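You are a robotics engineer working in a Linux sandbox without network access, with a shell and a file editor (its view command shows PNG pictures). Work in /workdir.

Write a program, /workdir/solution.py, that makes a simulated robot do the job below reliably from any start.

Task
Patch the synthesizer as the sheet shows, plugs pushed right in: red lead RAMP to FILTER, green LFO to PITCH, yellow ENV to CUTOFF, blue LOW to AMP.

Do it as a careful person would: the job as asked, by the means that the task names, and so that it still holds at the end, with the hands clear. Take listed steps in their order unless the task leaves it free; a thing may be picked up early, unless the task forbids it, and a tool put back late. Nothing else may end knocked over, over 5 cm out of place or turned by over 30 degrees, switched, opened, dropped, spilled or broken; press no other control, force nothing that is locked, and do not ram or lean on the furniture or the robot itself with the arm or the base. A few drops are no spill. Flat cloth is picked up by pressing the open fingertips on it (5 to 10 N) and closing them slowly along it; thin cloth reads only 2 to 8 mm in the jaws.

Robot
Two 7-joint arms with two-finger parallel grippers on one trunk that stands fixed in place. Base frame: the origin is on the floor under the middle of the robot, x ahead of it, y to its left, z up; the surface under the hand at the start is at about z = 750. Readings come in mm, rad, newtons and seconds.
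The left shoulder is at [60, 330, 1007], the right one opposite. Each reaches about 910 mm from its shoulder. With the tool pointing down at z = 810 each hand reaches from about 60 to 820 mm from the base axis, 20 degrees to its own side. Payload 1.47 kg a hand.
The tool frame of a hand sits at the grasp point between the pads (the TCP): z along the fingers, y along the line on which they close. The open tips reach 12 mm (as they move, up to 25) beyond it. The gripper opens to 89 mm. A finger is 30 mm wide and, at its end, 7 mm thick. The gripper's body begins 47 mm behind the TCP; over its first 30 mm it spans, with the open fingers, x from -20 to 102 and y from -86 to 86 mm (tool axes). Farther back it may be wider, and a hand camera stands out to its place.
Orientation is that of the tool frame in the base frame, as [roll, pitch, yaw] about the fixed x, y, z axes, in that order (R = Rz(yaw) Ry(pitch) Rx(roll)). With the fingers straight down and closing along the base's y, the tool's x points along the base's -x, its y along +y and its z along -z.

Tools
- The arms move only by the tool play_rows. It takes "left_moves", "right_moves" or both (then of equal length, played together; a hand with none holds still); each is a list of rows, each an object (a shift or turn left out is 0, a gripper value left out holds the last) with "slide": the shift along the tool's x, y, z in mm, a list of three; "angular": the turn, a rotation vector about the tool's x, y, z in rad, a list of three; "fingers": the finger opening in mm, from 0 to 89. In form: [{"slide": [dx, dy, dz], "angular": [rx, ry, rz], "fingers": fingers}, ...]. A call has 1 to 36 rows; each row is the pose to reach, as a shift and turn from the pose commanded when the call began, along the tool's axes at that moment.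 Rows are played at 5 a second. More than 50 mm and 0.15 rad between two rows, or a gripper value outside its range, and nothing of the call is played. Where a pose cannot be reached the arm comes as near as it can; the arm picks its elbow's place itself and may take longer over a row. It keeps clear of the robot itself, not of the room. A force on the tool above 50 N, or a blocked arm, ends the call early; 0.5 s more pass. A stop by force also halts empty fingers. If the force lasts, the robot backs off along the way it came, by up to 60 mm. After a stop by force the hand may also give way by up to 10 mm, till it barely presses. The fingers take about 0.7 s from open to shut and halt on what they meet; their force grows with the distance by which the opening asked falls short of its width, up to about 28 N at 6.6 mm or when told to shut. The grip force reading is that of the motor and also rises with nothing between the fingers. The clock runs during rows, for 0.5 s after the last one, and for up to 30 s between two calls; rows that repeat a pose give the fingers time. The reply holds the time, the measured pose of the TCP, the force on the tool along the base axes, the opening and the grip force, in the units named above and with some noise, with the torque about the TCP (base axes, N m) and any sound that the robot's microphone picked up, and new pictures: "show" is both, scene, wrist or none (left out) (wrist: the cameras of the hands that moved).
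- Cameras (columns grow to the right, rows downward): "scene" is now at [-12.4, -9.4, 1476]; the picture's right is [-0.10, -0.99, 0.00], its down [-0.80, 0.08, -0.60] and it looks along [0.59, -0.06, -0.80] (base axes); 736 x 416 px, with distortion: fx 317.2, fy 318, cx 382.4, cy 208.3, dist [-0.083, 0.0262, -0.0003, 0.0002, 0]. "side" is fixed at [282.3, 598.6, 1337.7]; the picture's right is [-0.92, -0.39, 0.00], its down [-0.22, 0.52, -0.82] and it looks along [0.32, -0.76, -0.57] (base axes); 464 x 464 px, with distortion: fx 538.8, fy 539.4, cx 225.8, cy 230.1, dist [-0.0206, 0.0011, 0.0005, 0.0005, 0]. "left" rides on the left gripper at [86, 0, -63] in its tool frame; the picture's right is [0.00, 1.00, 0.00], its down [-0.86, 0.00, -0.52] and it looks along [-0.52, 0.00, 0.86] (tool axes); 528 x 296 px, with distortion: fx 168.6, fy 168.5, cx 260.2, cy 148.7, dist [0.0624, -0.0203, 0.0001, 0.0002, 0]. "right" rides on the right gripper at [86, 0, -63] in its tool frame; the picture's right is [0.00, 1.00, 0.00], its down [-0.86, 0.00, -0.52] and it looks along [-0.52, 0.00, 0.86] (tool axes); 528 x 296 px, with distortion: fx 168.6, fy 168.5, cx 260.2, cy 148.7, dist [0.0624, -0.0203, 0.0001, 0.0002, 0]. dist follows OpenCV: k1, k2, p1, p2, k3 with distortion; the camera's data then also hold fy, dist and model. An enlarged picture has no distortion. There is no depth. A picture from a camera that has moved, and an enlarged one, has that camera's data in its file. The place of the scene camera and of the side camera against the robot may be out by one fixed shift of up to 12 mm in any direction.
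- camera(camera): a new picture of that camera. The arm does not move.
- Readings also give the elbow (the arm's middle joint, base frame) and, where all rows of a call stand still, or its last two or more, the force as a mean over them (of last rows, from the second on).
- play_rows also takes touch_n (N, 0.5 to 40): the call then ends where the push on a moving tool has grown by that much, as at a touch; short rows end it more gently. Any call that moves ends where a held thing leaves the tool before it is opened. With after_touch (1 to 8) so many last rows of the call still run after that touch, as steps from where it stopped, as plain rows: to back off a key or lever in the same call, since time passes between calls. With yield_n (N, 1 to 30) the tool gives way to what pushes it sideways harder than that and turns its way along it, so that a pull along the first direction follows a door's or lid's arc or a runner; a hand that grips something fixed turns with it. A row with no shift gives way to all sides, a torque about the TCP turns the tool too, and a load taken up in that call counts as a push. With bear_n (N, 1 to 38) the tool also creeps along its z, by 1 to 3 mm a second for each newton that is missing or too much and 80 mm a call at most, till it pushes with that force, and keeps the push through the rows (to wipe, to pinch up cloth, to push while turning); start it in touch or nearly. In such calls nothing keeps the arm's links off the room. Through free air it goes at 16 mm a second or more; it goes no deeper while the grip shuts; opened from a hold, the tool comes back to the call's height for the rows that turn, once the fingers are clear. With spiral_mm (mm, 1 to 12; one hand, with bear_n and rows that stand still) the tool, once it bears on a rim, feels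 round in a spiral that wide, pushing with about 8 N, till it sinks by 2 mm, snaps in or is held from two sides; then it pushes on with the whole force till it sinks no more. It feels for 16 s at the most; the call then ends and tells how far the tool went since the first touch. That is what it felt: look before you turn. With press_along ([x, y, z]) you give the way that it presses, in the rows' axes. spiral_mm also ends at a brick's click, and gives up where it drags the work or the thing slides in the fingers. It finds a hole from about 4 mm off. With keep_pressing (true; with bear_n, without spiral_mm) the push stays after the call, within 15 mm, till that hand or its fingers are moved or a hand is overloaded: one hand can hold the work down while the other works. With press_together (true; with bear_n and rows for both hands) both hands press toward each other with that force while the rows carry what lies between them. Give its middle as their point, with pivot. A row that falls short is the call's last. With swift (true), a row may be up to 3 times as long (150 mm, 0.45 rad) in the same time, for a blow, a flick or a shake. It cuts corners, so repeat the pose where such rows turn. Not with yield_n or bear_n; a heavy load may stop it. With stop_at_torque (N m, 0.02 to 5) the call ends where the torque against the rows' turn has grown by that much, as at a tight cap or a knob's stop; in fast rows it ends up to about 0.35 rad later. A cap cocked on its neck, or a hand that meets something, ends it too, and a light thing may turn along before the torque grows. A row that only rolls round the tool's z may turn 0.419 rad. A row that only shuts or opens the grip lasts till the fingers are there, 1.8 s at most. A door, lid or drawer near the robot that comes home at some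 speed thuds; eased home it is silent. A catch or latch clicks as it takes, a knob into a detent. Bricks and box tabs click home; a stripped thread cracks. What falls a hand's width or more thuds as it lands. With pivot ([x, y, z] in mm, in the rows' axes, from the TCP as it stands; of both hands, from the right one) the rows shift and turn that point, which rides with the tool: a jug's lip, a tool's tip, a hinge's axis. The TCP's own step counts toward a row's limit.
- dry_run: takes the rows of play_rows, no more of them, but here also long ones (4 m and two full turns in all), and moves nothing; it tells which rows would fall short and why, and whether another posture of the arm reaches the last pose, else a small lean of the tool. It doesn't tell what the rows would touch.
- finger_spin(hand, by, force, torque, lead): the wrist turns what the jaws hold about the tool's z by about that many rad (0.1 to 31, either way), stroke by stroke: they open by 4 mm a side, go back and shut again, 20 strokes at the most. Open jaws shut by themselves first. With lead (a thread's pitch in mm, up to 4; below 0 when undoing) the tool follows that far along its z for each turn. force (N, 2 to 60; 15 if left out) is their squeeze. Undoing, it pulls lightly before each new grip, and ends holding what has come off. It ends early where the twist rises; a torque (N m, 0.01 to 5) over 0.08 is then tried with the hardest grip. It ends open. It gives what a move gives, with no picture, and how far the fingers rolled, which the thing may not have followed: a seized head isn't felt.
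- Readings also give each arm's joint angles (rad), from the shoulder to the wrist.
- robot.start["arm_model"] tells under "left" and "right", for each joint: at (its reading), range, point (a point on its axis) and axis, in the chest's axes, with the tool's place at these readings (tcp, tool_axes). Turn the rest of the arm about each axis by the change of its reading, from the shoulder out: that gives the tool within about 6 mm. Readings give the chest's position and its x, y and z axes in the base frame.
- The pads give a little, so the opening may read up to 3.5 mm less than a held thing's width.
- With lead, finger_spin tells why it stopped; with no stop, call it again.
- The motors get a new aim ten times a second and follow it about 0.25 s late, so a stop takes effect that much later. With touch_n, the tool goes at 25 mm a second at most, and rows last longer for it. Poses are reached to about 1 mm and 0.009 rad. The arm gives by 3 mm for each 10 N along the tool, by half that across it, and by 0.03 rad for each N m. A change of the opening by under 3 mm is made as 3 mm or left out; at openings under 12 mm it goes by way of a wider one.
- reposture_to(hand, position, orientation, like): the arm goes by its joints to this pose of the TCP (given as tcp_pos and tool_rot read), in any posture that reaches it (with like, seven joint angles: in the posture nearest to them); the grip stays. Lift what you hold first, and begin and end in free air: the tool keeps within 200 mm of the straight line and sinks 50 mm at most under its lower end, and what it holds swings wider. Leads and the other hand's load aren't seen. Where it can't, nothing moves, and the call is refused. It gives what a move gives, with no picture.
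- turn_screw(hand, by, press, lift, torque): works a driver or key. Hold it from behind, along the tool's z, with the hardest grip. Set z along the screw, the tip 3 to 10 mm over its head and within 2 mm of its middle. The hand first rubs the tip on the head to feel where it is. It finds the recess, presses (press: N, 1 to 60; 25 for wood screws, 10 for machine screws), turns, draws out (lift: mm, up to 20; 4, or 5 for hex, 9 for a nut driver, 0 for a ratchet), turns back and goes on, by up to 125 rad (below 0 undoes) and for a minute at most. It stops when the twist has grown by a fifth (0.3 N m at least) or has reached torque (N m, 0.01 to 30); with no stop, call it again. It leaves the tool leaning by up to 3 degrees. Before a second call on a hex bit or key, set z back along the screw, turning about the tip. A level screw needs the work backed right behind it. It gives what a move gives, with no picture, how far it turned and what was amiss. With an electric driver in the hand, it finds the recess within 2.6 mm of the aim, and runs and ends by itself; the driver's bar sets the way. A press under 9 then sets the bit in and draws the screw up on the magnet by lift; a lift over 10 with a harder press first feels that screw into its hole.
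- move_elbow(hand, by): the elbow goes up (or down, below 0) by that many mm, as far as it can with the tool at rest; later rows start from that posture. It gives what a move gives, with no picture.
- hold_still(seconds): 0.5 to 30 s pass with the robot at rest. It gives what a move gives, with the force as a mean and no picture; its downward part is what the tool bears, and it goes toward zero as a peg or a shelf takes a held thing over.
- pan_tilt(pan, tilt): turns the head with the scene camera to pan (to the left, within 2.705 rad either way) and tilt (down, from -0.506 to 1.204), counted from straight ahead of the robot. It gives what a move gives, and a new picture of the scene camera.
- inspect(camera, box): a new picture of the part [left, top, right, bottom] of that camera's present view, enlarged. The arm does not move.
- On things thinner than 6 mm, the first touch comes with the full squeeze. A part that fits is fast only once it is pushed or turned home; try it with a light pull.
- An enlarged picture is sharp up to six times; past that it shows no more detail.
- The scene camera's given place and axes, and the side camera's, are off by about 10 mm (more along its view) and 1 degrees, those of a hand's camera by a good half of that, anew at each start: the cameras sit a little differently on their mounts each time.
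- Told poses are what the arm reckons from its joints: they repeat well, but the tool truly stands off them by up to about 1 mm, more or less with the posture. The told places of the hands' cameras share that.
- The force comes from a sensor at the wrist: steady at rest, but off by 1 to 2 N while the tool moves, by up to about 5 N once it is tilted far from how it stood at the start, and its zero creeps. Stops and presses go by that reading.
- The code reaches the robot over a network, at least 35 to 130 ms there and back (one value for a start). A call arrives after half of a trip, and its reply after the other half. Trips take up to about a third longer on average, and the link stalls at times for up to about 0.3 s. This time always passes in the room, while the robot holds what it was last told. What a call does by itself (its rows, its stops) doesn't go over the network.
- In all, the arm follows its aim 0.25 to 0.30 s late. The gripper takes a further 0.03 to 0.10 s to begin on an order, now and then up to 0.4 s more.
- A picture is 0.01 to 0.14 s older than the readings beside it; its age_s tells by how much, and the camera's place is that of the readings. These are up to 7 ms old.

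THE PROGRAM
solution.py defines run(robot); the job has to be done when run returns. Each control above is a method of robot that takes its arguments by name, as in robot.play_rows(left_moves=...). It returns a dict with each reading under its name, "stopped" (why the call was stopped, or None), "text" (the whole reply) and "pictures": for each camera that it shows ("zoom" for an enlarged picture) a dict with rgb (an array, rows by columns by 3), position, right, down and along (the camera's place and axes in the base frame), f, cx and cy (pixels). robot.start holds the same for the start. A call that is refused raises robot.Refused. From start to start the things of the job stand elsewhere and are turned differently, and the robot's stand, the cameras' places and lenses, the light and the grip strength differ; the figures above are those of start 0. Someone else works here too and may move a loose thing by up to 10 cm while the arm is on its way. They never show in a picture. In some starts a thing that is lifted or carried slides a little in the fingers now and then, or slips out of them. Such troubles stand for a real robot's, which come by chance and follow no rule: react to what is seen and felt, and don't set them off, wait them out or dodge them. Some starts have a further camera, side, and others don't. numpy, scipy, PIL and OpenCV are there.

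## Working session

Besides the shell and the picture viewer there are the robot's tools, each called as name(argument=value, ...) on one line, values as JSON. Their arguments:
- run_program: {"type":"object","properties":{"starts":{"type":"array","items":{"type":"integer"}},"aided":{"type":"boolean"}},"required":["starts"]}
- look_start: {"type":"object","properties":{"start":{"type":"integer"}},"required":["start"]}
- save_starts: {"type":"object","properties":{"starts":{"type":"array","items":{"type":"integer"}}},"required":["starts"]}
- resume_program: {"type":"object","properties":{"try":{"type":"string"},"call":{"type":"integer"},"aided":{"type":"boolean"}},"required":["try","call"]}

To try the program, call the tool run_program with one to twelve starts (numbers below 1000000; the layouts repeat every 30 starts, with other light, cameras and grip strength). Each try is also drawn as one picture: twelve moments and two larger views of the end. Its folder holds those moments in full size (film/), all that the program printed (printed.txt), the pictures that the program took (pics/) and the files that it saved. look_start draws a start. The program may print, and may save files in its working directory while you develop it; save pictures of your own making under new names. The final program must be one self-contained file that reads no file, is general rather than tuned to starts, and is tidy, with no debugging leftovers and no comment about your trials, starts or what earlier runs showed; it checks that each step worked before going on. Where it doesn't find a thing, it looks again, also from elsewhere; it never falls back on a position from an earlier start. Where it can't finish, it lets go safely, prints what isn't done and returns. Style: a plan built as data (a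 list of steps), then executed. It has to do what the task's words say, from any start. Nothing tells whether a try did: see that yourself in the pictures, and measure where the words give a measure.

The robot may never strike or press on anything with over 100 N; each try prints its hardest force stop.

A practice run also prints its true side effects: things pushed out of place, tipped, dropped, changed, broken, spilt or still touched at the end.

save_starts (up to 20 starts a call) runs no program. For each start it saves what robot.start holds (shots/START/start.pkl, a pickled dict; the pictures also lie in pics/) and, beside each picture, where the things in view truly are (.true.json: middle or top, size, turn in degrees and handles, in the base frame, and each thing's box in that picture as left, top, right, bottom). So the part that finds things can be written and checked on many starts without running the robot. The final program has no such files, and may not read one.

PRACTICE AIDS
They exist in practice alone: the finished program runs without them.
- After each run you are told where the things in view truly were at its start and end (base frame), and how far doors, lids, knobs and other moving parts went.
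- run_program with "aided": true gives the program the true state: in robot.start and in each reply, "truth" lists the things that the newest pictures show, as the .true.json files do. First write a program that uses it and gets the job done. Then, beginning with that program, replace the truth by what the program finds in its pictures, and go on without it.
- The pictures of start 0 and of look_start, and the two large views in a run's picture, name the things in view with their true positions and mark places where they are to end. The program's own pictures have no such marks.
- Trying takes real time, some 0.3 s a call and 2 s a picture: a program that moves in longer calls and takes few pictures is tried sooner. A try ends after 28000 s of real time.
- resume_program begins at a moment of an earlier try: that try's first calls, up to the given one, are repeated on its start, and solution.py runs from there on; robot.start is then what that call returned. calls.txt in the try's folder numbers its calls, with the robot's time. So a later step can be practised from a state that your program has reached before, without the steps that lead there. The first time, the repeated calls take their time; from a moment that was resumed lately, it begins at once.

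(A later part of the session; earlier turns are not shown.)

```bash
cd /workdir; awk '{printf "%s:%s:%s  ", $1,$2,$4; if (NR%6==0) print ""}' runs/047_start1055/calls.txt; echo; ls runs/047_start1055/pics | wc -l; ls dev src 2>/dev/null; cat dev/mk.sh
```

```text
1:1.8:play_rows  2:6.1:reposture_to  3:6.9:play_rows  4:8.7:play_rows  5:11.2:reposture_to  6:13.3:reposture_to  
7:14.1:play_rows  8:15.3:pan_tilt  9:15.4:inspect  10:17.4:inspect  11:22.1:reposture_to  12:22.9:play_rows  
13:22.9:inspect  14:25.1:reposture_to  15:25.9:play_rows  16:25.9:inspect  17:30.7:reposture_to  18:31.5:play_rows  
19:31.6:inspect  20:34.3:play_rows  21:37.0:reposture_to  22:37.9:play_rows  23:41.6:reposture_to  24:42.4:play_rows  
25:42.5:inspect  26:45.0:reposture_to  27:45.9:play_rows  28:45.9:inspect  29:50.0:reposture_to  30:50.8:play_rows  
31:50.9:inspect  32:53.0:play_rows  33:55.8:reposture_to  34:56.6:play_rows  35:60.9:inspect  36:61.4:inspect  
37:65.3:reposture_to  38:66.1:play_rows  39:66.2:inspect  40:67.7:play_rows  41:67.7:inspect  42:69.6:play_rows  
43:71.0:play_rows  44:74.4:play_rows  45:74.5:inspect  46:76.4:play_rows  47:79.3:play_rows  48:80.3:play_rows  
49:82.0:play_rows  50:87.7:play_rows  51:93.0:play_rows  52:98.2:play_rows  53:102.7:play_rows  54:105.3:reposture_to  
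55:106.1:play_rows  56:108.3:play_rows  57:111.1:play_rows  58:113.7:play_rows  59:115.8:reposture_to  60:116.5:play_rows  
61:116.6:inspect  62:116.7:inspect  63:119.8:play_rows  64:121.0:play_rows  65:124.0:play_rows  66:133.9:play_rows  
67:140.9:play_rows  68:142.6:play_rows  69:144.4:play_rows  70:150.6:play_rows  71:156.8:play_rows  72:160.4:reposture_to  
73:161.2:play_rows  74:161.3:inspect  75:161.8:inspect  76:165.2:reposture_to  77:166.0:play_rows  78:166.1:inspect  
79:167.5:play_rows  80:167.6:inspect  81:169.4:play_rows  82:171.0:play_rows  83:174.6:play_rows  84:174.7:inspect  
85:176.5:play_rows  86:179.1:play_rows  87:180.8:play_rows  88:185.9:play_rows  89:187.9:reposture_to  90:191.1:reposture_to  
91:191.9:play_rows  92:191.9:inspect  93:192.0:inspect  94:195.1:play_rows  95:196.4:play_rows  96:201.8:play_rows  
97:205.5:play_rows  98:207.1:play_rows  99:208.9:play_rows  100:215.2:play_rows  101:221.1:play_rows  102:224.7:reposture_to  
103:225.5:play_rows  104:225.6:inspect  105:226.1:inspect  106:230.6:reposture_to  107:231.4:play_rows  108:231.5:inspect  
109:232.9:play_rows  110:232.9:inspect  111:234.9:play_rows  112:236.5:play_rows  113:239.9:play_rows  114:240.0:inspect  
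115:241.9:play_rows  116:244.9:play_rows  117:245.9:play_rows  118:247.5:play_rows  119:249.2:play_rows  120:250.2:play_rows  
121:254.2:reposture_to  122:255.0:play_rows  123:260.2:play_rows  124:262.7:play_rows  125:264.5:play_rows  126:266.5:play_rows  
127:272.1:play_rows  128:277.4:play_rows  129:282.6:play_rows  130:287.0:play_rows  131:288.6:play_rows  132:291.1:play_rows  
133:292.1:play_rows  134:303.6:play_rows  135:307.5:reposture_to  136:308.3:play_rows  137:311.7:reposture_to  138:312.5:play_rows  
139:314.7:play_rows  140:317.5:play_rows  141:320.1:play_rows  142:322.4:reposture_to  143:323.2:play_rows  144:323.2:inspect  
145:323.4:inspect  146:326.4:play_rows  147:327.8:play_rows  148:332.8:play_rows  149:337.8:play_rows  150:339.5:play_rows  
151:341.3:play_rows  152:347.6:play_rows  153:353.5:play_rows  154:357.4:reposture_to  155:358.2:play_rows  156:358.3:inspect  
157:358.8:inspect  158:362.8:reposture_to  159:364.0:reposture_to  160:365.6:play_rows  161:365.7:inspect  162:367.1:play_rows  
163:367.1:inspect  164:369.0:play_rows  165:370.4:play_rows  166:373.8:play_rows  167:373.9:inspect  168:375.8:play_rows  
169:378.2:play_rows  170:379.8:play_rows  171:385.0:play_rows  172:387.8:reposture_to  173:389.9:reposture_to  174:390.7:play_rows  
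175:393.5:play_rows  176:393.5:inspect  177:393.6:inspect  178:396.7:play_rows  179:397.9:play_rows  180:402.6:play_rows  
181:409.8:play_rows  182:411.4:play_rows  183:413.2:play_rows  184:419.4:play_rows  185:425.4:play_rows  186:428.1:reposture_to  
187:428.9:play_rows  188:429.0:inspect  189:429.4:inspect  190:433.5:reposture_to  191:434.3:play_rows  192:434.4:inspect  
193:435.8:play_rows  194:435.9:inspect  195:437.8:play_rows  196:439.2:play_rows  197:442.6:play_rows  198:442.7:inspect  
199:444.5:play_rows  200:447.4:play_rows  201:448.4:play_rows  202:450.3:play_rows  203:452.3:play_rows  204:453.3:play_rows  
205:458.1:reposture_to  206:458.9:play_rows  207:464.1:play_rows  208:466.6:play_rows  209:468.2:play_rows  210:470.5:play_rows  
211:475.7:play_rows  212:481.0:play_rows  213:486.2:play_rows  214:490.6:play_rows  215:492.5:play_rows  216:494.9:play_rows  
217:495.9:play_rows  218:507.5:play_rows  219:511.9:reposture_to  220:512.7:play_rows  221:515.6:reposture_to  222:516.4:play_rows  
223:518.6:play_rows  224:521.5:play_rows  225:524.0:play_rows  226:526.0:reposture_to  227:526.8:play_rows  228:526.9:inspect  
229:527.0:inspect  230:530.0:play_rows  231:531.2:play_rows  232:533.8:play_rows  233:537.1:play_rows  234:541.4:play_rows  
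235:543.0:play_rows  236:544.8:play_rows  237:551.0:play_rows  238:557.0:play_rows  239:560.4:reposture_to  240:561.2:play_rows  
241:561.2:inspect  242:561.7:inspect  243:566.2:reposture_to  244:567.9:play_rows  245:567.9:inspect  246:569.3:play_rows  
247:569.4:inspect  248:571.1:play_rows  249:572.7:play_rows  250:576.2:play_rows  251:576.2:inspect  252:578.0:play_rows  
253:581.0:play_rows  254:582.9:play_rows  255:588.1:play_rows  256:592.1:reposture_to  257:593.8:reposture_to  258:594.6:play_rows  
259:597.4:play_rows  260:597.5:inspect  261:597.6:inspect  262:600.6:play_rows  263:601.9:play_rows  264:604.9:play_rows  
265:612.2:play_rows  266:615.8:play_rows  267:617.4:play_rows  268:619.2:play_rows  269:625.5:play_rows  270:631.3:play_rows  
271:634.9:reposture_to  272:635.7:play_rows  273:635.7:inspect  274:636.2:inspect  275:640.5:reposture_to  276:641.3:play_rows  
277:641.4:inspect  278:642.8:play_rows  279:642.9:inspect  280:644.8:play_rows  281:646.4:play_rows  282:649.8:play_rows  
283:649.9:inspect  284:651.8:play_rows  285:654.8:play_rows  286:656.6:play_rows  287:662.3:play_rows  288:667.6:play_rows  
289:672.9:play_rows  290:677.4:play_rows  291:680.4:reposture_to  292:681.3:play_rows  293:683.5:play_rows  294:686.3:play_rows  
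295:688.9:play_rows  296:691.0:reposture_to  297:691.8:play_rows  298:691.8:inspect  299:691.9:inspect  300:694.9:play_rows  
301:696.1:play_rows  302:699.2:play_rows  303:708.1:play_rows  304:717.4:play_rows  305:719.0:play_rows  306:720.8:play_rows  
307:727.1:play_rows  308:732.9:play_rows  309:736.5:reposture_to  310:737.3:play_rows  311:737.3:inspect  312:737.8:inspect  
313:740.9:reposture_to  314:741.8:play_rows  315:741.8:inspect  316:743.2:play_rows  317:743.3:inspect  318:745.1:play_rows  
319:746.7:play_rows  320:750.1:play_rows  321:750.1:inspect  322:752.0:play_rows  323:754.6:play_rows  324:756.2:play_rows  
325:761.4:play_rows  326:763.4:reposture_to  327:766.3:reposture_to  328:767.1:play_rows  329:769.9:play_rows  330:770.0:inspect  
331:770.1:inspect  332:773.1:play_rows  333:774.3:play_rows  334:777.9:play_rows  335:785.1:play_rows  336:791.0:play_rows  
337:792.7:play_rows  338:794.5:play_rows  339:800.7:play_rows  340:806.7:play_rows  341:810.1:reposture_to  342:811.0:play_rows  
343:811.0:inspect  344:811.5:inspect  
142
dev:
b0.py
e1.py
e2.py
k0.py
lib.py
mk.sh
mock.py

src:
a_head.py
b_arm.py
c_view.py
d_panel.py
e_plugs.py
f_bench.py
g_job.py
t_survey.py
y_blind.py
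y_exp.py
y_force.py
y_pd.py
y_pd2.py
y_resume.py
y_snap.py
z_dev.py
#!/bin/bash
cd /workdir; cat src/a_head.py src/b_arm.py src/c_view.py src/d_panel.py src/e_plugs.py src/f_bench.py src/g_job.py "$@" > solution.py; python3 -m py_compile solution.py; wc -l solution.py
```

```bash
cd /workdir; cp solution.py tmp/final_047.py; sed -n 1,420p src/b_arm.py
```

```text
# ---------------------------------------------------------------- arms

class Arm:
    """Kinematics of one arm, for many postures at once."""

    SEEDS = np.array([[-1.3, -0.4, -1.0, 0.9, -2.9, 0.4, -2.9], [1.3, 1.0, 1.0, 2.5, 2.9, 1.8, 2.9]])
    STRAIGHT_ELBOW, LINK_RADIUS = 2.72, np.repeat([65.0, 62.0, 46.0], 5)

    def __init__(self, start, side):
        model = start["arm_model"][side]
        axes, origin = np.array(start["chest axes"]).T, np.array(start["chest position"])
        self.at = np.array(model["at"])
        self.low, self.high = np.array(model["range"]).T
        self.high[3] = min(self.high[3], self.STRAIGHT_ELBOW + 0.1)
        self.point = np.array(model["point"]) @ axes.T + origin
        self.axis = unit(np.array(model["axis"]) @ axes.T)
        self.tcp = axes @ model["tcp"] + origin
        self.tool = Rot.from_matrix(axes @ np.array(model["tool_axes"]).T).as_matrix()
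        self.random = np.random.default_rng(0)

    def forward(self, q):
        """The tool's position and axes, and each joint's point and axis."""
        q = np.atleast_2d(q) - self.at
        rot, shift = np.tile(np.eye(3), (len(q), 1, 1)), np.zeros((len(q), 3))
        points, axes = np.empty((len(q), 7, 3)), np.empty((len(q), 7, 3))
        for i, (point, axis) in enumerate(zip(self.point, self.axis)):
            points[:, i], axes[:, i] = rot @ point + shift, rot @ axis
            k, a = np.cross(np.eye(3), axis), q[:, i, None, None]
            rot = rot @ (np.eye(3) + np.sin(a) * k + (1 - np.cos(a)) * (k @ k))
            shift = points[:, i] - rot @ point
        return rot @ self.tcp + shift, rot @ self.tool, points, axes

    def links(self, points):
        """Centres of the balls, of LINK_RADIUS, that cover the arm."""
        chain, t = points[:, [1, 3, 4, 6], None], np.linspace(0, 1, 5)[:, None]
        return (chain[:, :-1] * (1 - t) + chain[:, 1:] * t).reshape(len(points), -1, 3)

    def solve(self, pos, rot, seeds, rounds):
        """Damped least squares from each seed, shunning the joint limits; also tells which ones arrived."""
        q, low, high = np.array(seeds, float), self.low + 0.12, self.high - 0.12
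        for k in range(rounds + 1):
            p, r, points, axes = self.forward(q)
            error = np.hstack([(pos - p) / 300, Rot.from_matrix(rot @ r.transpose(0, 2, 1)).as_rotvec()])
            if k == rounds:
                return q, np.abs(error).max(1) < 3e-3
            jac = np.concatenate([np.cross(axes, p[:, None] - points) / 300, axes], 2)
            push = 0.3 * (np.maximum(low + 0.35 - q, 0) - np.maximum(q - high + 0.35, 0)) * (k < rounds - 4)
            rest = error - np.einsum("nij,ni->nj", jac, push)
            gram = jac.transpose(0, 2, 1) @ jac + 1e-4 * np.eye(6)
            step = push + (jac @ np.linalg.solve(gram, rest[..., None]))[..., 0]
            q = np.clip(q + step / np.maximum(1, np.abs(step).max(1, keepdims=True) / 0.4), low, high)

    def strain(self, q):
        """A cost for joints near their limits, a swung-out elbow and a wrist bent the wrong way."""
        room = np.minimum(q - self.low, self.high - q)
        return (4 * np.maximum(0.4 - room, 0).sum(-1) + 0.5 * np.abs(q[..., 2]) ** 2
                + 4 * np.maximum(0.35 - q[..., 5], 0))

    def postures(self, chains, now, tries):
        """Postures along chains of poses, from `now` and random seeds: the chain's index and its postures."""
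        pos = np.array([[p for p, _ in chain] for chain in chains])
        rot = np.array([[r for _, r in chain] for chain in chains])
        index = np.repeat(np.arange(len(chains)), tries + 1)
        q = self.random.uniform(*self.SEEDS, (len(index), 7))
        q[::tries + 1] = now
        q, ok = self.solve(pos[index, -1], rot[index, -1], q, 28)
        index, path = index[ok], q[ok, None]
        for k in range(pos.shape[1] - 2, -1, -1):
            if not len(index):
                return index, np.empty((0, pos.shape[1], 7))
            q, ok = self.solve(pos[index, k], rot[index, k], path[:, 0], 12)
            ok &= np.abs(q - path[:, 0]).max(1) < 0.5 + dist(pos[index, k], pos[index, k + 1]) / 250
            index, path = index[ok], np.concatenate([q[:, None], path], 1)[ok]
        return index, path


class Hand:
    """One hand of the robot: its readings and its moves. `held` is the plug in it, in the tool frame."""

    COARSE = hull(40)[::3]

    def __init__(self, link, side):
        self.link, self.side, self.sign = link, side, SIDES[side]
        self.arm = Arm(link.robot.start, side)
        self.camera = Camera(link, side, link.robot.start["pictures"][side], self)
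        self.held, self.width = None, 0.0

    def read(self, name):
        return np.array(self.link.now[f"{self.side}_{name}"], float)

    @property
    def pose(self):
        return self.read("tcp_pos"), Rot.from_euler("xyz", self.read("tool_rot")).as_matrix()

    @property
    def joints(self):
        return self.read("joint angles")

    @property
    def plug(self):
        pos, rot = self.pose
        return Plug(pos + rot @ self.held.shoulder, rot @ self.held.tail)

    def take(self, plug):
        """Note that this plug is held; the pads keep it in the plane between them."""
        pos, rot = self.pose
        tail = unit(plug.tail @ rot * [1, 0, 1])
        self.held = Plug((middle(plug) - pos) @ rot * [1, 0, 1] - tail * BARREL / 2, tail)
        self.width = self.read("opening")

    def boxes(self):
        """The room that this arm takes up."""
        pos, rot, points, _ = self.arm.forward(self.joints)
        chain = points[0, [1, 3, 4, 6]]
        return [rod(a, b, 55.0) for a, b in zip(chain, chain[1:])] + [
            box_between((-45, -65, -160), (105, 65, 25), pos[0], rot[0])]

    def command(self, name, **arguments):
        """Make a call that moves this hand; tell whether it was stopped."""
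        reply = self.link.call(name, **arguments)
        if self.held is not None and self.read("opening") < 0.5 * self.width:
            self.held = None
            raise Trouble(f"the lead slipped out of the {self.side} hand")
        return bool(reply["stopped"])

    def play(self, rows, **options):
        return self.command("play_rows", **{f"{self.side}_moves": rows}, **options)

    def slide(self, goal, axes=None, step=30.0, touch=None):
        """Go straight to a pose, or only till a touch of that many N; tell whether something stopped the hand."""
        pos, rot = self.pose
        shift, swing = (goal - pos) @ rot, np.zeros(3) if axes is None else turn_between(rot, axes) @ rot
        count = int(max(min(np.linalg.norm(shift) / step, 34), np.linalg.norm(swing) / 0.1)) + 1
        rows = [{"slide": (shift * k / count).tolist(), "angular": (swing * k / count).tolist()}
                for k in range(1, count + 1)]
        return self.play(rows + rows[-1:], **({"touch_n": touch} if touch else {}))

    def shift(self, by, **options):
        return self.slide(self.pose[0] + by, **options)

    def feel_to(self, goal, axes=None, touch=GENTLE):
        """Go straight to a pose through what should be free air."""
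        if self.slide(goal, axes, step=12.0, touch=touch):
            raise Trouble(f"the {self.side} hand met something on its way")
        if dist(self.pose[0], goal) > 6:
            raise Trouble(f"the {self.side} hand fell short of its goal")

    def press(self, force, spiral):
        """Press straight down, feeling round for a hole; tell whether one was found."""
        return self.play([{}] * 4, bear_n=force, spiral_mm=spiral, press_along=(-UP @ self.pose[1]).tolist())

    def grip(self, opening):
        if opening:
            self.held = None
        self.play([{"fingers": opening}] * 4)
        return float(self.read("opening"))

    def swing(self, q):
        """Go by the joints to a posture."""
        pos, rot, _, _ = self.arm.forward(q)
        stopped = self.command("reposture_to", hand=self.side, position=pos[0].tolist(), like=q.tolist(),
                               orientation=Rot.from_matrix(rot[0]).as_euler("xyz").tolist())
        if stopped or dist(self.pose[0], pos[0]) > 15:
            raise Trouble(f"the {self.side} arm was stopped on its way")

    def room(self, q, boxes, points=None):
        """How far arm and hand stay from the boxes, for postures in an array of any shape."""
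        pos, rot, joints, _ = self.arm.forward(q.reshape(-1, 7))
        gap = (gaps(self.arm.links(joints), boxes) - self.arm.LINK_RADIUS).min(1)
        if points is not None:
            gap = np.minimum(gap, gaps(placed(points, pos, rot), boxes).min(1))
        return gap.reshape(q.shape[:-1])

    def line_cost(self, a, b, boxes, extra):
        """The cost of straight joint moves from postures a to postures b; 100 and more where they hit something.

        extra(positions, axes) adds a cost for poses of the tool on the way.
        """
        a, b = np.broadcast_arrays(np.atleast_2d(a), np.atleast_2d(b))
        t = np.linspace(0, 1, 12)[1:, None]
        q = a[:, None] * (1 - t) + b[:, None] * t
        points = self.COARSE if self.held is None else np.vstack([self.COARSE, spine(self.held, (-PIN, 0))])
        gap, least = self.room(q, boxes, points).min(1), min(self.room(self.joints, boxes, points) - 1, 5)
        cost = 0.5 * np.linalg.norm(b - a, axis=1) + np.maximum(35 - gap, 0) / 10 + 100 * (gap < least)
        pos, rot, _, _ = self.arm.forward(q.reshape(-1, 7))
        return cost + extra(pos, rot).reshape(q.shape[:2]).max(1)

    def route(self, goals, costs, boxes, extra):
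        """The best of the goal postures, and the way there: straight, or by one posture in between."""
        now = self.joints
        near = np.argsort(costs + 0.5 * np.linalg.norm(goals - now, axis=1))[:60]
        total = costs[near] + self.line_cost(now, goals[near], boxes, extra)
        best, way = near[total.argmin()], []
        if total.min() > costs[near[0]] + 0.5 * np.linalg.norm(goals[near[0]] - now) + 1:
            random = self.arm.random
            pick = random.choice(np.append(near[:8], best), 240)
            via = now + (goals[pick] - now) * random.uniform(0.2, 0.8, (240, 1)) + random.normal(0, 0.3, (240, 7))
            via = np.clip(via, self.arm.low + 0.15, self.arm.high - 0.15)
            around = (costs[pick] + self.line_cost(now, via, boxes, extra)
                      + self.line_cost(via, goals[pick], boxes, extra) + 0.3)
            if around.min() < total.min():
                best, way, total = pick[around.argmin()], [via[around.argmin()]], around
        if total.min() >= 100:
            raise Trouble(f"the {self.side} arm has no free way to its goal")
        return best, way + [goals[best]]

    def reach(self, chains, boxes, tries=10):
        """Postures that follow chains of poses with the arm in the clear: chain index, postures and cost."""
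        index, path = self.arm.postures(chains, self.joints, tries) if len(chains) else ([], [])
        if not len(index):
            return np.empty(0, int), np.empty((0, 1, 7)), np.empty(0)
        gap = self.room(path, boxes).min(1)
        cost = self.arm.strain(path).max(1) + np.maximum(30 - gap, 0) / 15
        clear = (gap > 0) & (self.room(path[:, 0], boxes, self.COARSE) > 10)
        return index[clear], path[clear], cost[clear]

    def efforts(self, chains, boxes):
        """The cost of each chain of poses in its best posture; infinite where there is none."""
        index, _, cost = self.reach(chains, boxes)
        best = np.full(len(chains), np.inf)
        np.minimum.at(best, index, cost)
        return best

    def travel(self, chains, costs, boxes, extra, elbow_out=-np.inf):
        """Go to the first pose of the best chain of poses, and give that chain's index.

        If it can, the elbow then stands elbow_out or more from the robot's middle.
        """
        index, path, cost = self.reach(chains, boxes, max(16, 40 // max(len(chains), 1)))
        if not len(index):
            raise Trouble(f"the {self.side} hand cannot reach its goal")
        elbows = self.arm.forward(path[:, 0])[2][:, 3]
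        cost = cost + np.asarray(costs, float)[index] + np.maximum(elbow_out - self.sign * elbows[:, 1], 0) / 40
        for parts in (1, 2, *[3] * 6):
            best, way = self.route(path[:, 0], cost, boxes, extra)
            try:
                for q in way:
                    for part in np.linspace(self.joints, q, parts + 1)[1:]:
                        self.swing(part)
            except Refusal:
                cost[np.abs(path[:, 0] - way[-1]).max(1) < 0.3] += parts - 1
            else:
                self.play([{}])
                return index[best]
        raise Trouble(f"the {self.side} arm was refused every way to its goal")


class Link:
    """The robot and its latest readings."""

    def __init__(self, robot):
        self.robot, self.now, self.last = robot, dict(robot.start), {}

    def call(self, name, **arguments):
        try:
            reply = getattr(self.robot, name)(**arguments)
        except self.robot.Refused as refusal:
            raise Refusal(f"{name} was refused: {refusal}") from None
        self.last = reply
        self.now.update(reply)
        return reply

    def heard(self, sound):
        """Whether the microphone picked up this sound during the last call."""
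        return sound in str(self.last.get("heard"))
```

```bash
cd /workdir; cat src/a_head.py; cat src/z_dev.py; cat src/y_snap.py
```

```text
"""Patch the synthesizer: each plug is taken across its barrel, turned upright and pushed into its jack.

Lengths are in mm, angles in rad, forces in N. The panel frame has its origin in the LFO jack,
x away from the player, y to the player's left and z up.
"""
from collections import Counter, namedtuple
from functools import lru_cache
from itertools import cycle, product

import cv2
import numpy as np
from scipy.ndimage import map_coordinates
from scipy.optimize import least_squares
from scipy.spatial import cKDTree
from scipy.spatial.transform import Rotation as Rot

PATCH = [("red", "RAMP", "FILTER"), ("green", "LFO", "PITCH"), ("yellow", "ENV", "CUTOFF"), ("blue", "LOW", "AMP")]

# The synthesizer and its leads.
ROWS = [("RAMP", "PULSE", "LFO", "ENV", "LOW"), ("PITCH", "FILTER", "GATE", "CUTOFF", "AMP")]
JACKS = {name: np.array([-47.0 * i, 90.0 - 45.0 * j, 0.0]) for i, row in enumerate(ROWS) for j, name in enumerate(row)}
TABLE_Z, CASE_HEIGHT = 750.0, 56.0
CASE_FRONT, CASE_BACK, CASE_SIDE, CHEEK_Y = -84.0, 86.0, 129.0, 124.0
PIN, BARREL, BOOT, RADIUS, CORD = 30.0, 29.5, 13.5, 7.0, 380.0

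SIDES = {"left": 1, "right": -1}
GENTLE = 4.0  # the force that counts as a touch
UP = np.array([0.0, 0.0, 1.0])
DEG = np.pi / 180

Box = namedtuple("Box", "centre axes half")
Plug = namedtuple("Plug", "shoulder tail")  # where the pin meets the barrel, and the unit vector toward the cord


class Trouble(Exception):
    """A step did not go as planned; it may be tried again after a fresh look."""


class Refusal(Trouble):
    """The robot did not take a call, and nothing moved."""


# ---------------------------------------------------------------- geometry

def unit(v):
    return v / np.maximum(np.linalg.norm(v, axis=-1, keepdims=True), 1e-9)


def dist(a, b):
    return np.linalg.norm(np.asarray(a) - b, axis=-1)


def wrap(angle):
    return (angle + np.pi) % (2 * np.pi) - np.pi


def heading(azimuth, slope=0.0):
    return np.array([np.cos(azimuth) * np.cos(slope), np.sin(azimuth) * np.cos(slope), np.sin(slope)])


def azimuth_of(v):
    return np.arctan2(v[1], v[0])


def turn(vector):
    return Rot.from_rotvec(vector).as_matrix()


def turn_between(a, b):
    """The rotation vector that takes the axes a to the axes b."""
    return Rot.from_matrix(b @ a.T).as_rotvec()


def tool_axes(azimuth, tilt):
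    """Fingers swung from straight down toward the azimuth by tilt, with the camera ahead of or above them."""
    x, z = heading(azimuth, tilt), heading(azimuth, tilt - np.pi / 2)
    return np.stack([x, np.cross(z, x), z], 1)


def box_between(low, high, origin=np.zeros(3), axes=np.eye(3)):
    low, high = np.array(low, float), np.array(high, float)
    return Box(origin + axes @ (low + high) / 2, axes, (high - low) / 2)


def rod(a, b, radius):
    along = unit(b - a)
    across = unit(np.cross(along, UP if abs(along[2]) < 0.9 else [0.0, 1.0, 0.0]))
    return Box((a + b) / 2, np.stack([along, across, np.cross(along, across)], 1),
               np.array([dist(a, b) / 2, radius, radius]))


def gaps(points, boxes):
    """For each point a lower bound of its distance to the boxes; below zero inside of one."""
    points = np.asarray(points, np.float32)
    flat = points.reshape(-1, 3).T
    gap = np.full(flat.shape[1], 1e3, np.float32)
    for centre, axes, half in boxes:
        local = np.abs(axes.T.astype(np.float32) @ flat - (centre @ axes).astype(np.float32)[:, None])
        gap = np.minimum(gap, (local - half.astype(np.float32)[:, None]).max(0))
    return gap.reshape(points.shape[:-1])


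def skin(near, far, step):
    """Points on the solid between two rectangles, each given as (x0, x1, y0, y1, z)."""
    near, far = np.array(near, float), np.array(far, float)
    size = np.maximum(near[[1, 3]] - near[[0, 2]], far[[1, 3]] - far[[0, 2]])
    counts = np.ceil(np.append(size, np.abs(far - near).max()) / step).astype(int) + 1
    grid = np.array(list(product(*(np.linspace(0, 1, n) for n in counts))))
    u, v, w = grid[((grid == 0) | (grid == 1)).any(1)].T
    x0, x1, y0, y1, z = near[:, None] + (far - near)[:, None] * w
    return np.stack([x0 + (x1 - x0) * u, y0 + (y1 - y0) * v, z], 1)


PAD_HALF, PAD_END = 16.0, 24.5
PALM = np.vstack([skin((-22, 22, -51, 51, -47), (-38, 38, -51, 51, -160), 17),
                  skin((-57, -33, -17, 17, -80), (-57, -33, -17, 17, -121), 14),
                  skin((85, 95, -14, 14, -64), (70, 108, -14, 14, -86), 14),
                  skin((70, 108, -14, 14, -86), (30, 75, -14, 14, -122), 14)])


@lru_cache(maxsize=None)
def hull(opening):
    """Points on the hand, in the tool frame, for openings of up to 40."""
    y = opening / 2
    finger = np.vstack([skin((-PAD_HALF, PAD_HALF, y, y + 7, PAD_END), (-PAD_HALF, PAD_HALF, y, y + 12, 17), 8),
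                        skin((-PAD_HALF, PAD_HALF, y, y + 12, 17), (-PAD_HALF, PAD_HALF, y, y + 14, -22), 13),
                        skin((-12, 12, y, y + 14, -22), (-12, 12, y + 30, y + 52, -42), 12),
                        skin((-12, 12, y + 30, y + 52, -42), (-12, 12, y + 30, y + 52, -54), 12)])
    return np.vstack([finger, finger * [1, -1, 1], PALM])


def placed(points, pos, rot):
    """Points of the tool frame in the base frame, for one pose or many."""
    return np.asarray(pos)[..., None, :] + points @ np.swapaxes(rot, -1, -2)


def plug_in_hand(lean, depth, start):
    """A plug between the pads, in the tool frame.

    Its tail is turned by lean from the camera's side toward the wrist. The pads begin at start
    behind its shoulder and reach past its axis by depth.
    """
    tail = np.array([np.cos(lean), 0.0, -np.sin(lean)])
    past = np.sign(np.cos(lean)) * np.array([np.sin(lean), 0.0, np.cos(lean)])
    corners = np.array([[-PAD_HALF, 0.0, PAD_END], [PAD_HALF, 0.0, PAD_END]])
    return Plug(((corners @ tail).min() - start) * tail + ((corners @ past).max() - depth) * past, tail)


def middle(plug):
    return plug.shoulder + plug.tail * BARREL / 2


def apart(plug, other):
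    """Whether two sightings cannot be of the same plug."""
    return dist(middle(plug), middle(other)) > 2 * RADIUS - 1


def spine(plug, lengths):
    """Points on a plug's axis, at these distances behind its shoulder."""
    return plug.shoulder + np.outer(lengths, plug.tail)


def end_for_end(plug):
    return Plug(plug.shoulder + plug.tail * BARREL, -plug.tail)


def underside(plug):
    """The height of a lying plug's lowest point."""
    return (spine(plug, (-PIN, 0, BARREL))[:, 2] - (3.0, RADIUS, RADIUS)).min()


def pose_for(held, plug, across):
    """The tool pose that puts a plug held as `held` onto `plug`, with the tool's y toward `across`."""
    def frame(tail, y):
        y = unit(y - tail * (y @ tail))
        return np.stack([tail, y, np.cross(tail, y)], 1)
    rot = frame(plug.tail, across) @ frame(held.tail, np.array([0.0, 1.0, 0.0])).T
    return plug.shoulder - rot @ held.shoulder, rot



# ---- development hooks
import pickle as _pickle, time as _time, traceback as _tb
np.set_printoptions(precision=1, suppress=True, linewidth=220)
_S = dict(n=0, out=None, calls=None, views=[], job=None, tag='', truth=[])
def _say(*a):
    if _S['out'] is None: _S['out'] = open('out.txt', 'w')
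    j = _S['job']; print(f"[{_S['n']} {j.link.now['time'] if j else 0:.0f}]", *a, file=_S['out'], flush=True)
_call = Link.call
def _logged(self, name, **k):
    if _S['calls'] is None: _S['calls'] = open('calls.log', 'w')
    _S['n'] += 1
    try: r = _call(self, name, **k)
    except Refusal as e:
        _S['n'] -= 1; _say('REFUSED', str(e)[:160]); raise
    h = k.get('hand') or ('left' if 'left_moves' in k else 'right' if 'right_moves' in k else None)
    if 'truth' in r and r.get('pictures'): _S['truth'] = r['truth']
    line = f"{_S['n']} {r.get('time')} {_S['tag']} {name} "
    if h: line += f"{h[0]} {r[h+'_tcp_pos']} F{r[h+'_wrist_force']} op {r[h+'_opening']} {r[h+'_grasp_force']} q{np.round(r[h+'_joint angles'],1)} {({a:b for a,b in k.items() if a in ('touch_n','bear_n')}) or ''} {r.get('heard') or ''} {(r['stopped'] or '')[:110]} {[v for a,v in r.items() if 'since the' in a] or ''}"
    print(line, file=_S['calls'], flush=True)
    if h and (r.get('heard') or k.get('touch_n', 0) > 20 or (r['stopped'] and 'as much as was asked' not in r['stopped'] and 'bear_n' not in k)): _say('  *', line[len(str(_S['n'])):].replace('stopped in row', 'row')[:260])
    return r
Link.call = _logged
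_look = Camera.look
def _looked(self, points=None):
    v = _look(self, points); j = _S['job']; v.n = _S['n']
    _S['views'].append(dict(n=_S['n'], tag=_S['tag'], cam=self.name, fix=self.fix.copy(), truth=_S['truth'], pose=self.hand.pose if self.hand else None,
                            held=tuple(self.hand.held) if self.hand and self.hand.held else None, panel=(j.bench.panel.pose, j.bench.panel.z)))
    _pickle.dump(_S['views'], open('views.pkl', 'wb')); return v
Camera.look = _looked
def _err(plug, colour):
    ts = [t for t in _S['truth'] if t['name'] == colour + ' plug']
    if not ts: return ''
    c = plug.shoulder + 6.5 * plug.tail; t = min(ts, key=lambda t: dist(t['centre'], c)); a = heading((t['yaw'] - 90) * DEG)
    d = c - t['centre']
    if t['tilt'] < 30: return f"err {d} tilt {t['tilt']}/{np.arccos(plug.tail[2])/DEG:.0f}"
    return f"err along/across/z {np.array([d@a, d@np.cross(UP,a), d[2]])} yaw {wrap(azimuth_of(plug.tail)-azimuth_of(a))/DEG:.0f} slope {90-t['tilt']}/{np.arcsin(plug.tail[2])/DEG:.0f}"
def _hook(owner, name, after=None, before=None):
    f = getattr(owner, name)
    def g(j, *a, **k):
        tag = _S['tag']; _S['tag'] = name
        if owner is Job: _S['job'] = j
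        try:
            if before: before(j, *a)
            r = f(j, *a, **k)
            if after: after(j, r, *a)
            return r
        finally: _S['tag'] = tag
    setattr(owner, name, g)
def _snap(j, *a):
    if DEV_PICS: j.scene.look(around(j.bench.panel.to_base([-80, 0, 60]), 200, 380)); _say('  pic', _S['tag'])
def _perr(j):
    t = [t for t in _S['truth'] if t['name'] == 'patch synthesizer']; p = j.bench.panel
    return f"perr {p.to_base([1,0,0])[:2]-t[0]['centre'][:2]} {p.yaw/DEG-t[0]['yaw']-90:.1f}" if t else ''
def _surveyed(j, r):
    b = j.bench
    if _S.get('last') != _S['n']: _say('survey', b.panel.pose * [1, 1, 57.3], len(b.seated), ' '.join(f'{c[0]}{p.shoulder[0]:.0f},{p.shoulder[1]:.0f},{azimuth_of(p.tail)/DEG:.0f}' for c, ps in b.loose.items() for p in ps))
    _S['last'] = _S['n']
_hook(Job, 'take_stock'); _hook(Job, 'survey', _surveyed)
_hook(Job, 'calibrate', lambda j, r: _say('calibrated', j.bench.panel.pose * [1, 1, 57.3], round(j.bench.panel.z, 1), [c.fix * [1, 1, 1, 57, 57, 57] for c in [j.scene] + [h.camera for h in j.hands]]))
_hook(Panel, 'calibrate', lambda p, r, s: _say('  cal', round(r, 2), [len(x[1]) for x in s]))
_hook(Job, 'plug_in', before=lambda j, *a: (_say('== ', *a), _S.update(colour=a[0])))
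_hook(Job, 'pick_up'); _hook(Job, 'lift'); _hook(Job, 'unplug', lambda j, h, m: _say('  UNPLUGGED', h.side)); _hook(Job, 'seek', lambda j, r, c: _say('  sought', r.shoulder, _err(r, c))); _hook(Job, 'pinch', lambda j, h, *a: _say('  pinch', a[0], a[2], h and (h.side, h.pose[0], h.width))); _hook(Job, 'clear_jack'); _hook(Job, 'push_home'); _hook(Job, 'find_hole', lambda j, r, h, p, R: _say('  hole', r, (h.pose[0] - p) @ np.array([forward(R), np.cross(UP, forward(R)), UP]).T)); _hook(Job, 'aim', lambda j, r, h, m: _say('  hold', _err(h.plug, m.colour), 'CORD' if m.jack in j.blocked else ''))
_hook(Job, 'best_grasp', lambda j, g, *a: _say('  no grasp') if g is None else _say(f"  grasp {g.hand.side} lean {g.grip.lean/DEG:.0f} {(round(g.grip.roll/DEG, 0), *g.grip[3:], *([g.grip.start] if g.grip.start != PAD_START else []))} cost {g.cost:.1f} {'' if g.direct else 'RELOC'}", g.plug.shoulder, g.plug.tail * 10, _err(g.plug, a[2].colour)))
_hook(Job, 'close_on', lambda j, r, h, p, g: _say('  shut', h.read('opening'), h.read('grasp_force'), _err(p, _S['colour']), 'dz', (middle(h.plug) - middle(p))))
_hook(Panel, 'see_jack', lambda p, r, v, jack: v.camera.hand and _say('  jack', None if r is None else r - p.to_base(JACKS[jack])))
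_hook(Job, 'raise_lead', lambda j, r, h, f: _say('  raised', f, 'CAUGHT' if r else '', h.pose[0]))
_hook(Job, 'tip_case', lambda j, r, h, e: _say('  case lifted', r, e))
_hook(Job, 'lay_out', lambda j, r, *a: _say('  laid', j.bench.loose[a[1].colour][0].shoulder))
_hook(Job, 'carry', lambda j, r, h, *a: (_say('  carried az', round((azimuth_of(h.pose[1][:, 2]) - j.bench.panel.yaw) / DEG), h.joints),))
_mh = measure_held
def measure_held(s, p, a):
    r = _mh(s, p, a)
    if p.tail[2] > 0: _say('  swivel', round(np.arccos(min(r.tail @ p.tail, 1)) / DEG), round(s.likeness(r), 2))
    return r
_hook(Job, 'put_down', lambda j, r, h, *a: _say('  put down', h.pose[0]))
_hook(Job, 'insert', lambda j, r, *a: _say('  inserted'))
_print = print
def print(*a, **k):
    if 'file' not in k:
        _say('!!', *a); e = __import__('sys').exc_info()[1]
        if e is not None and not isinstance(e, Trouble): _say('TRACE', _tb.format_exc()[-700:].replace('\n', ' / '))
    _print(*a, **k)
DEV_PICS = True

def _snap2(j, r, h, *a):
    j.scene.look(np.vstack([around(h.pose[0], 90, 90, 20), around(h.pose[0] * [1, 1, 0] + 750 * UP, 90, 90)]))
for _n in ('lift', 'lay_out', 'put_down'): _hook(Job, _n, _snap2)
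```

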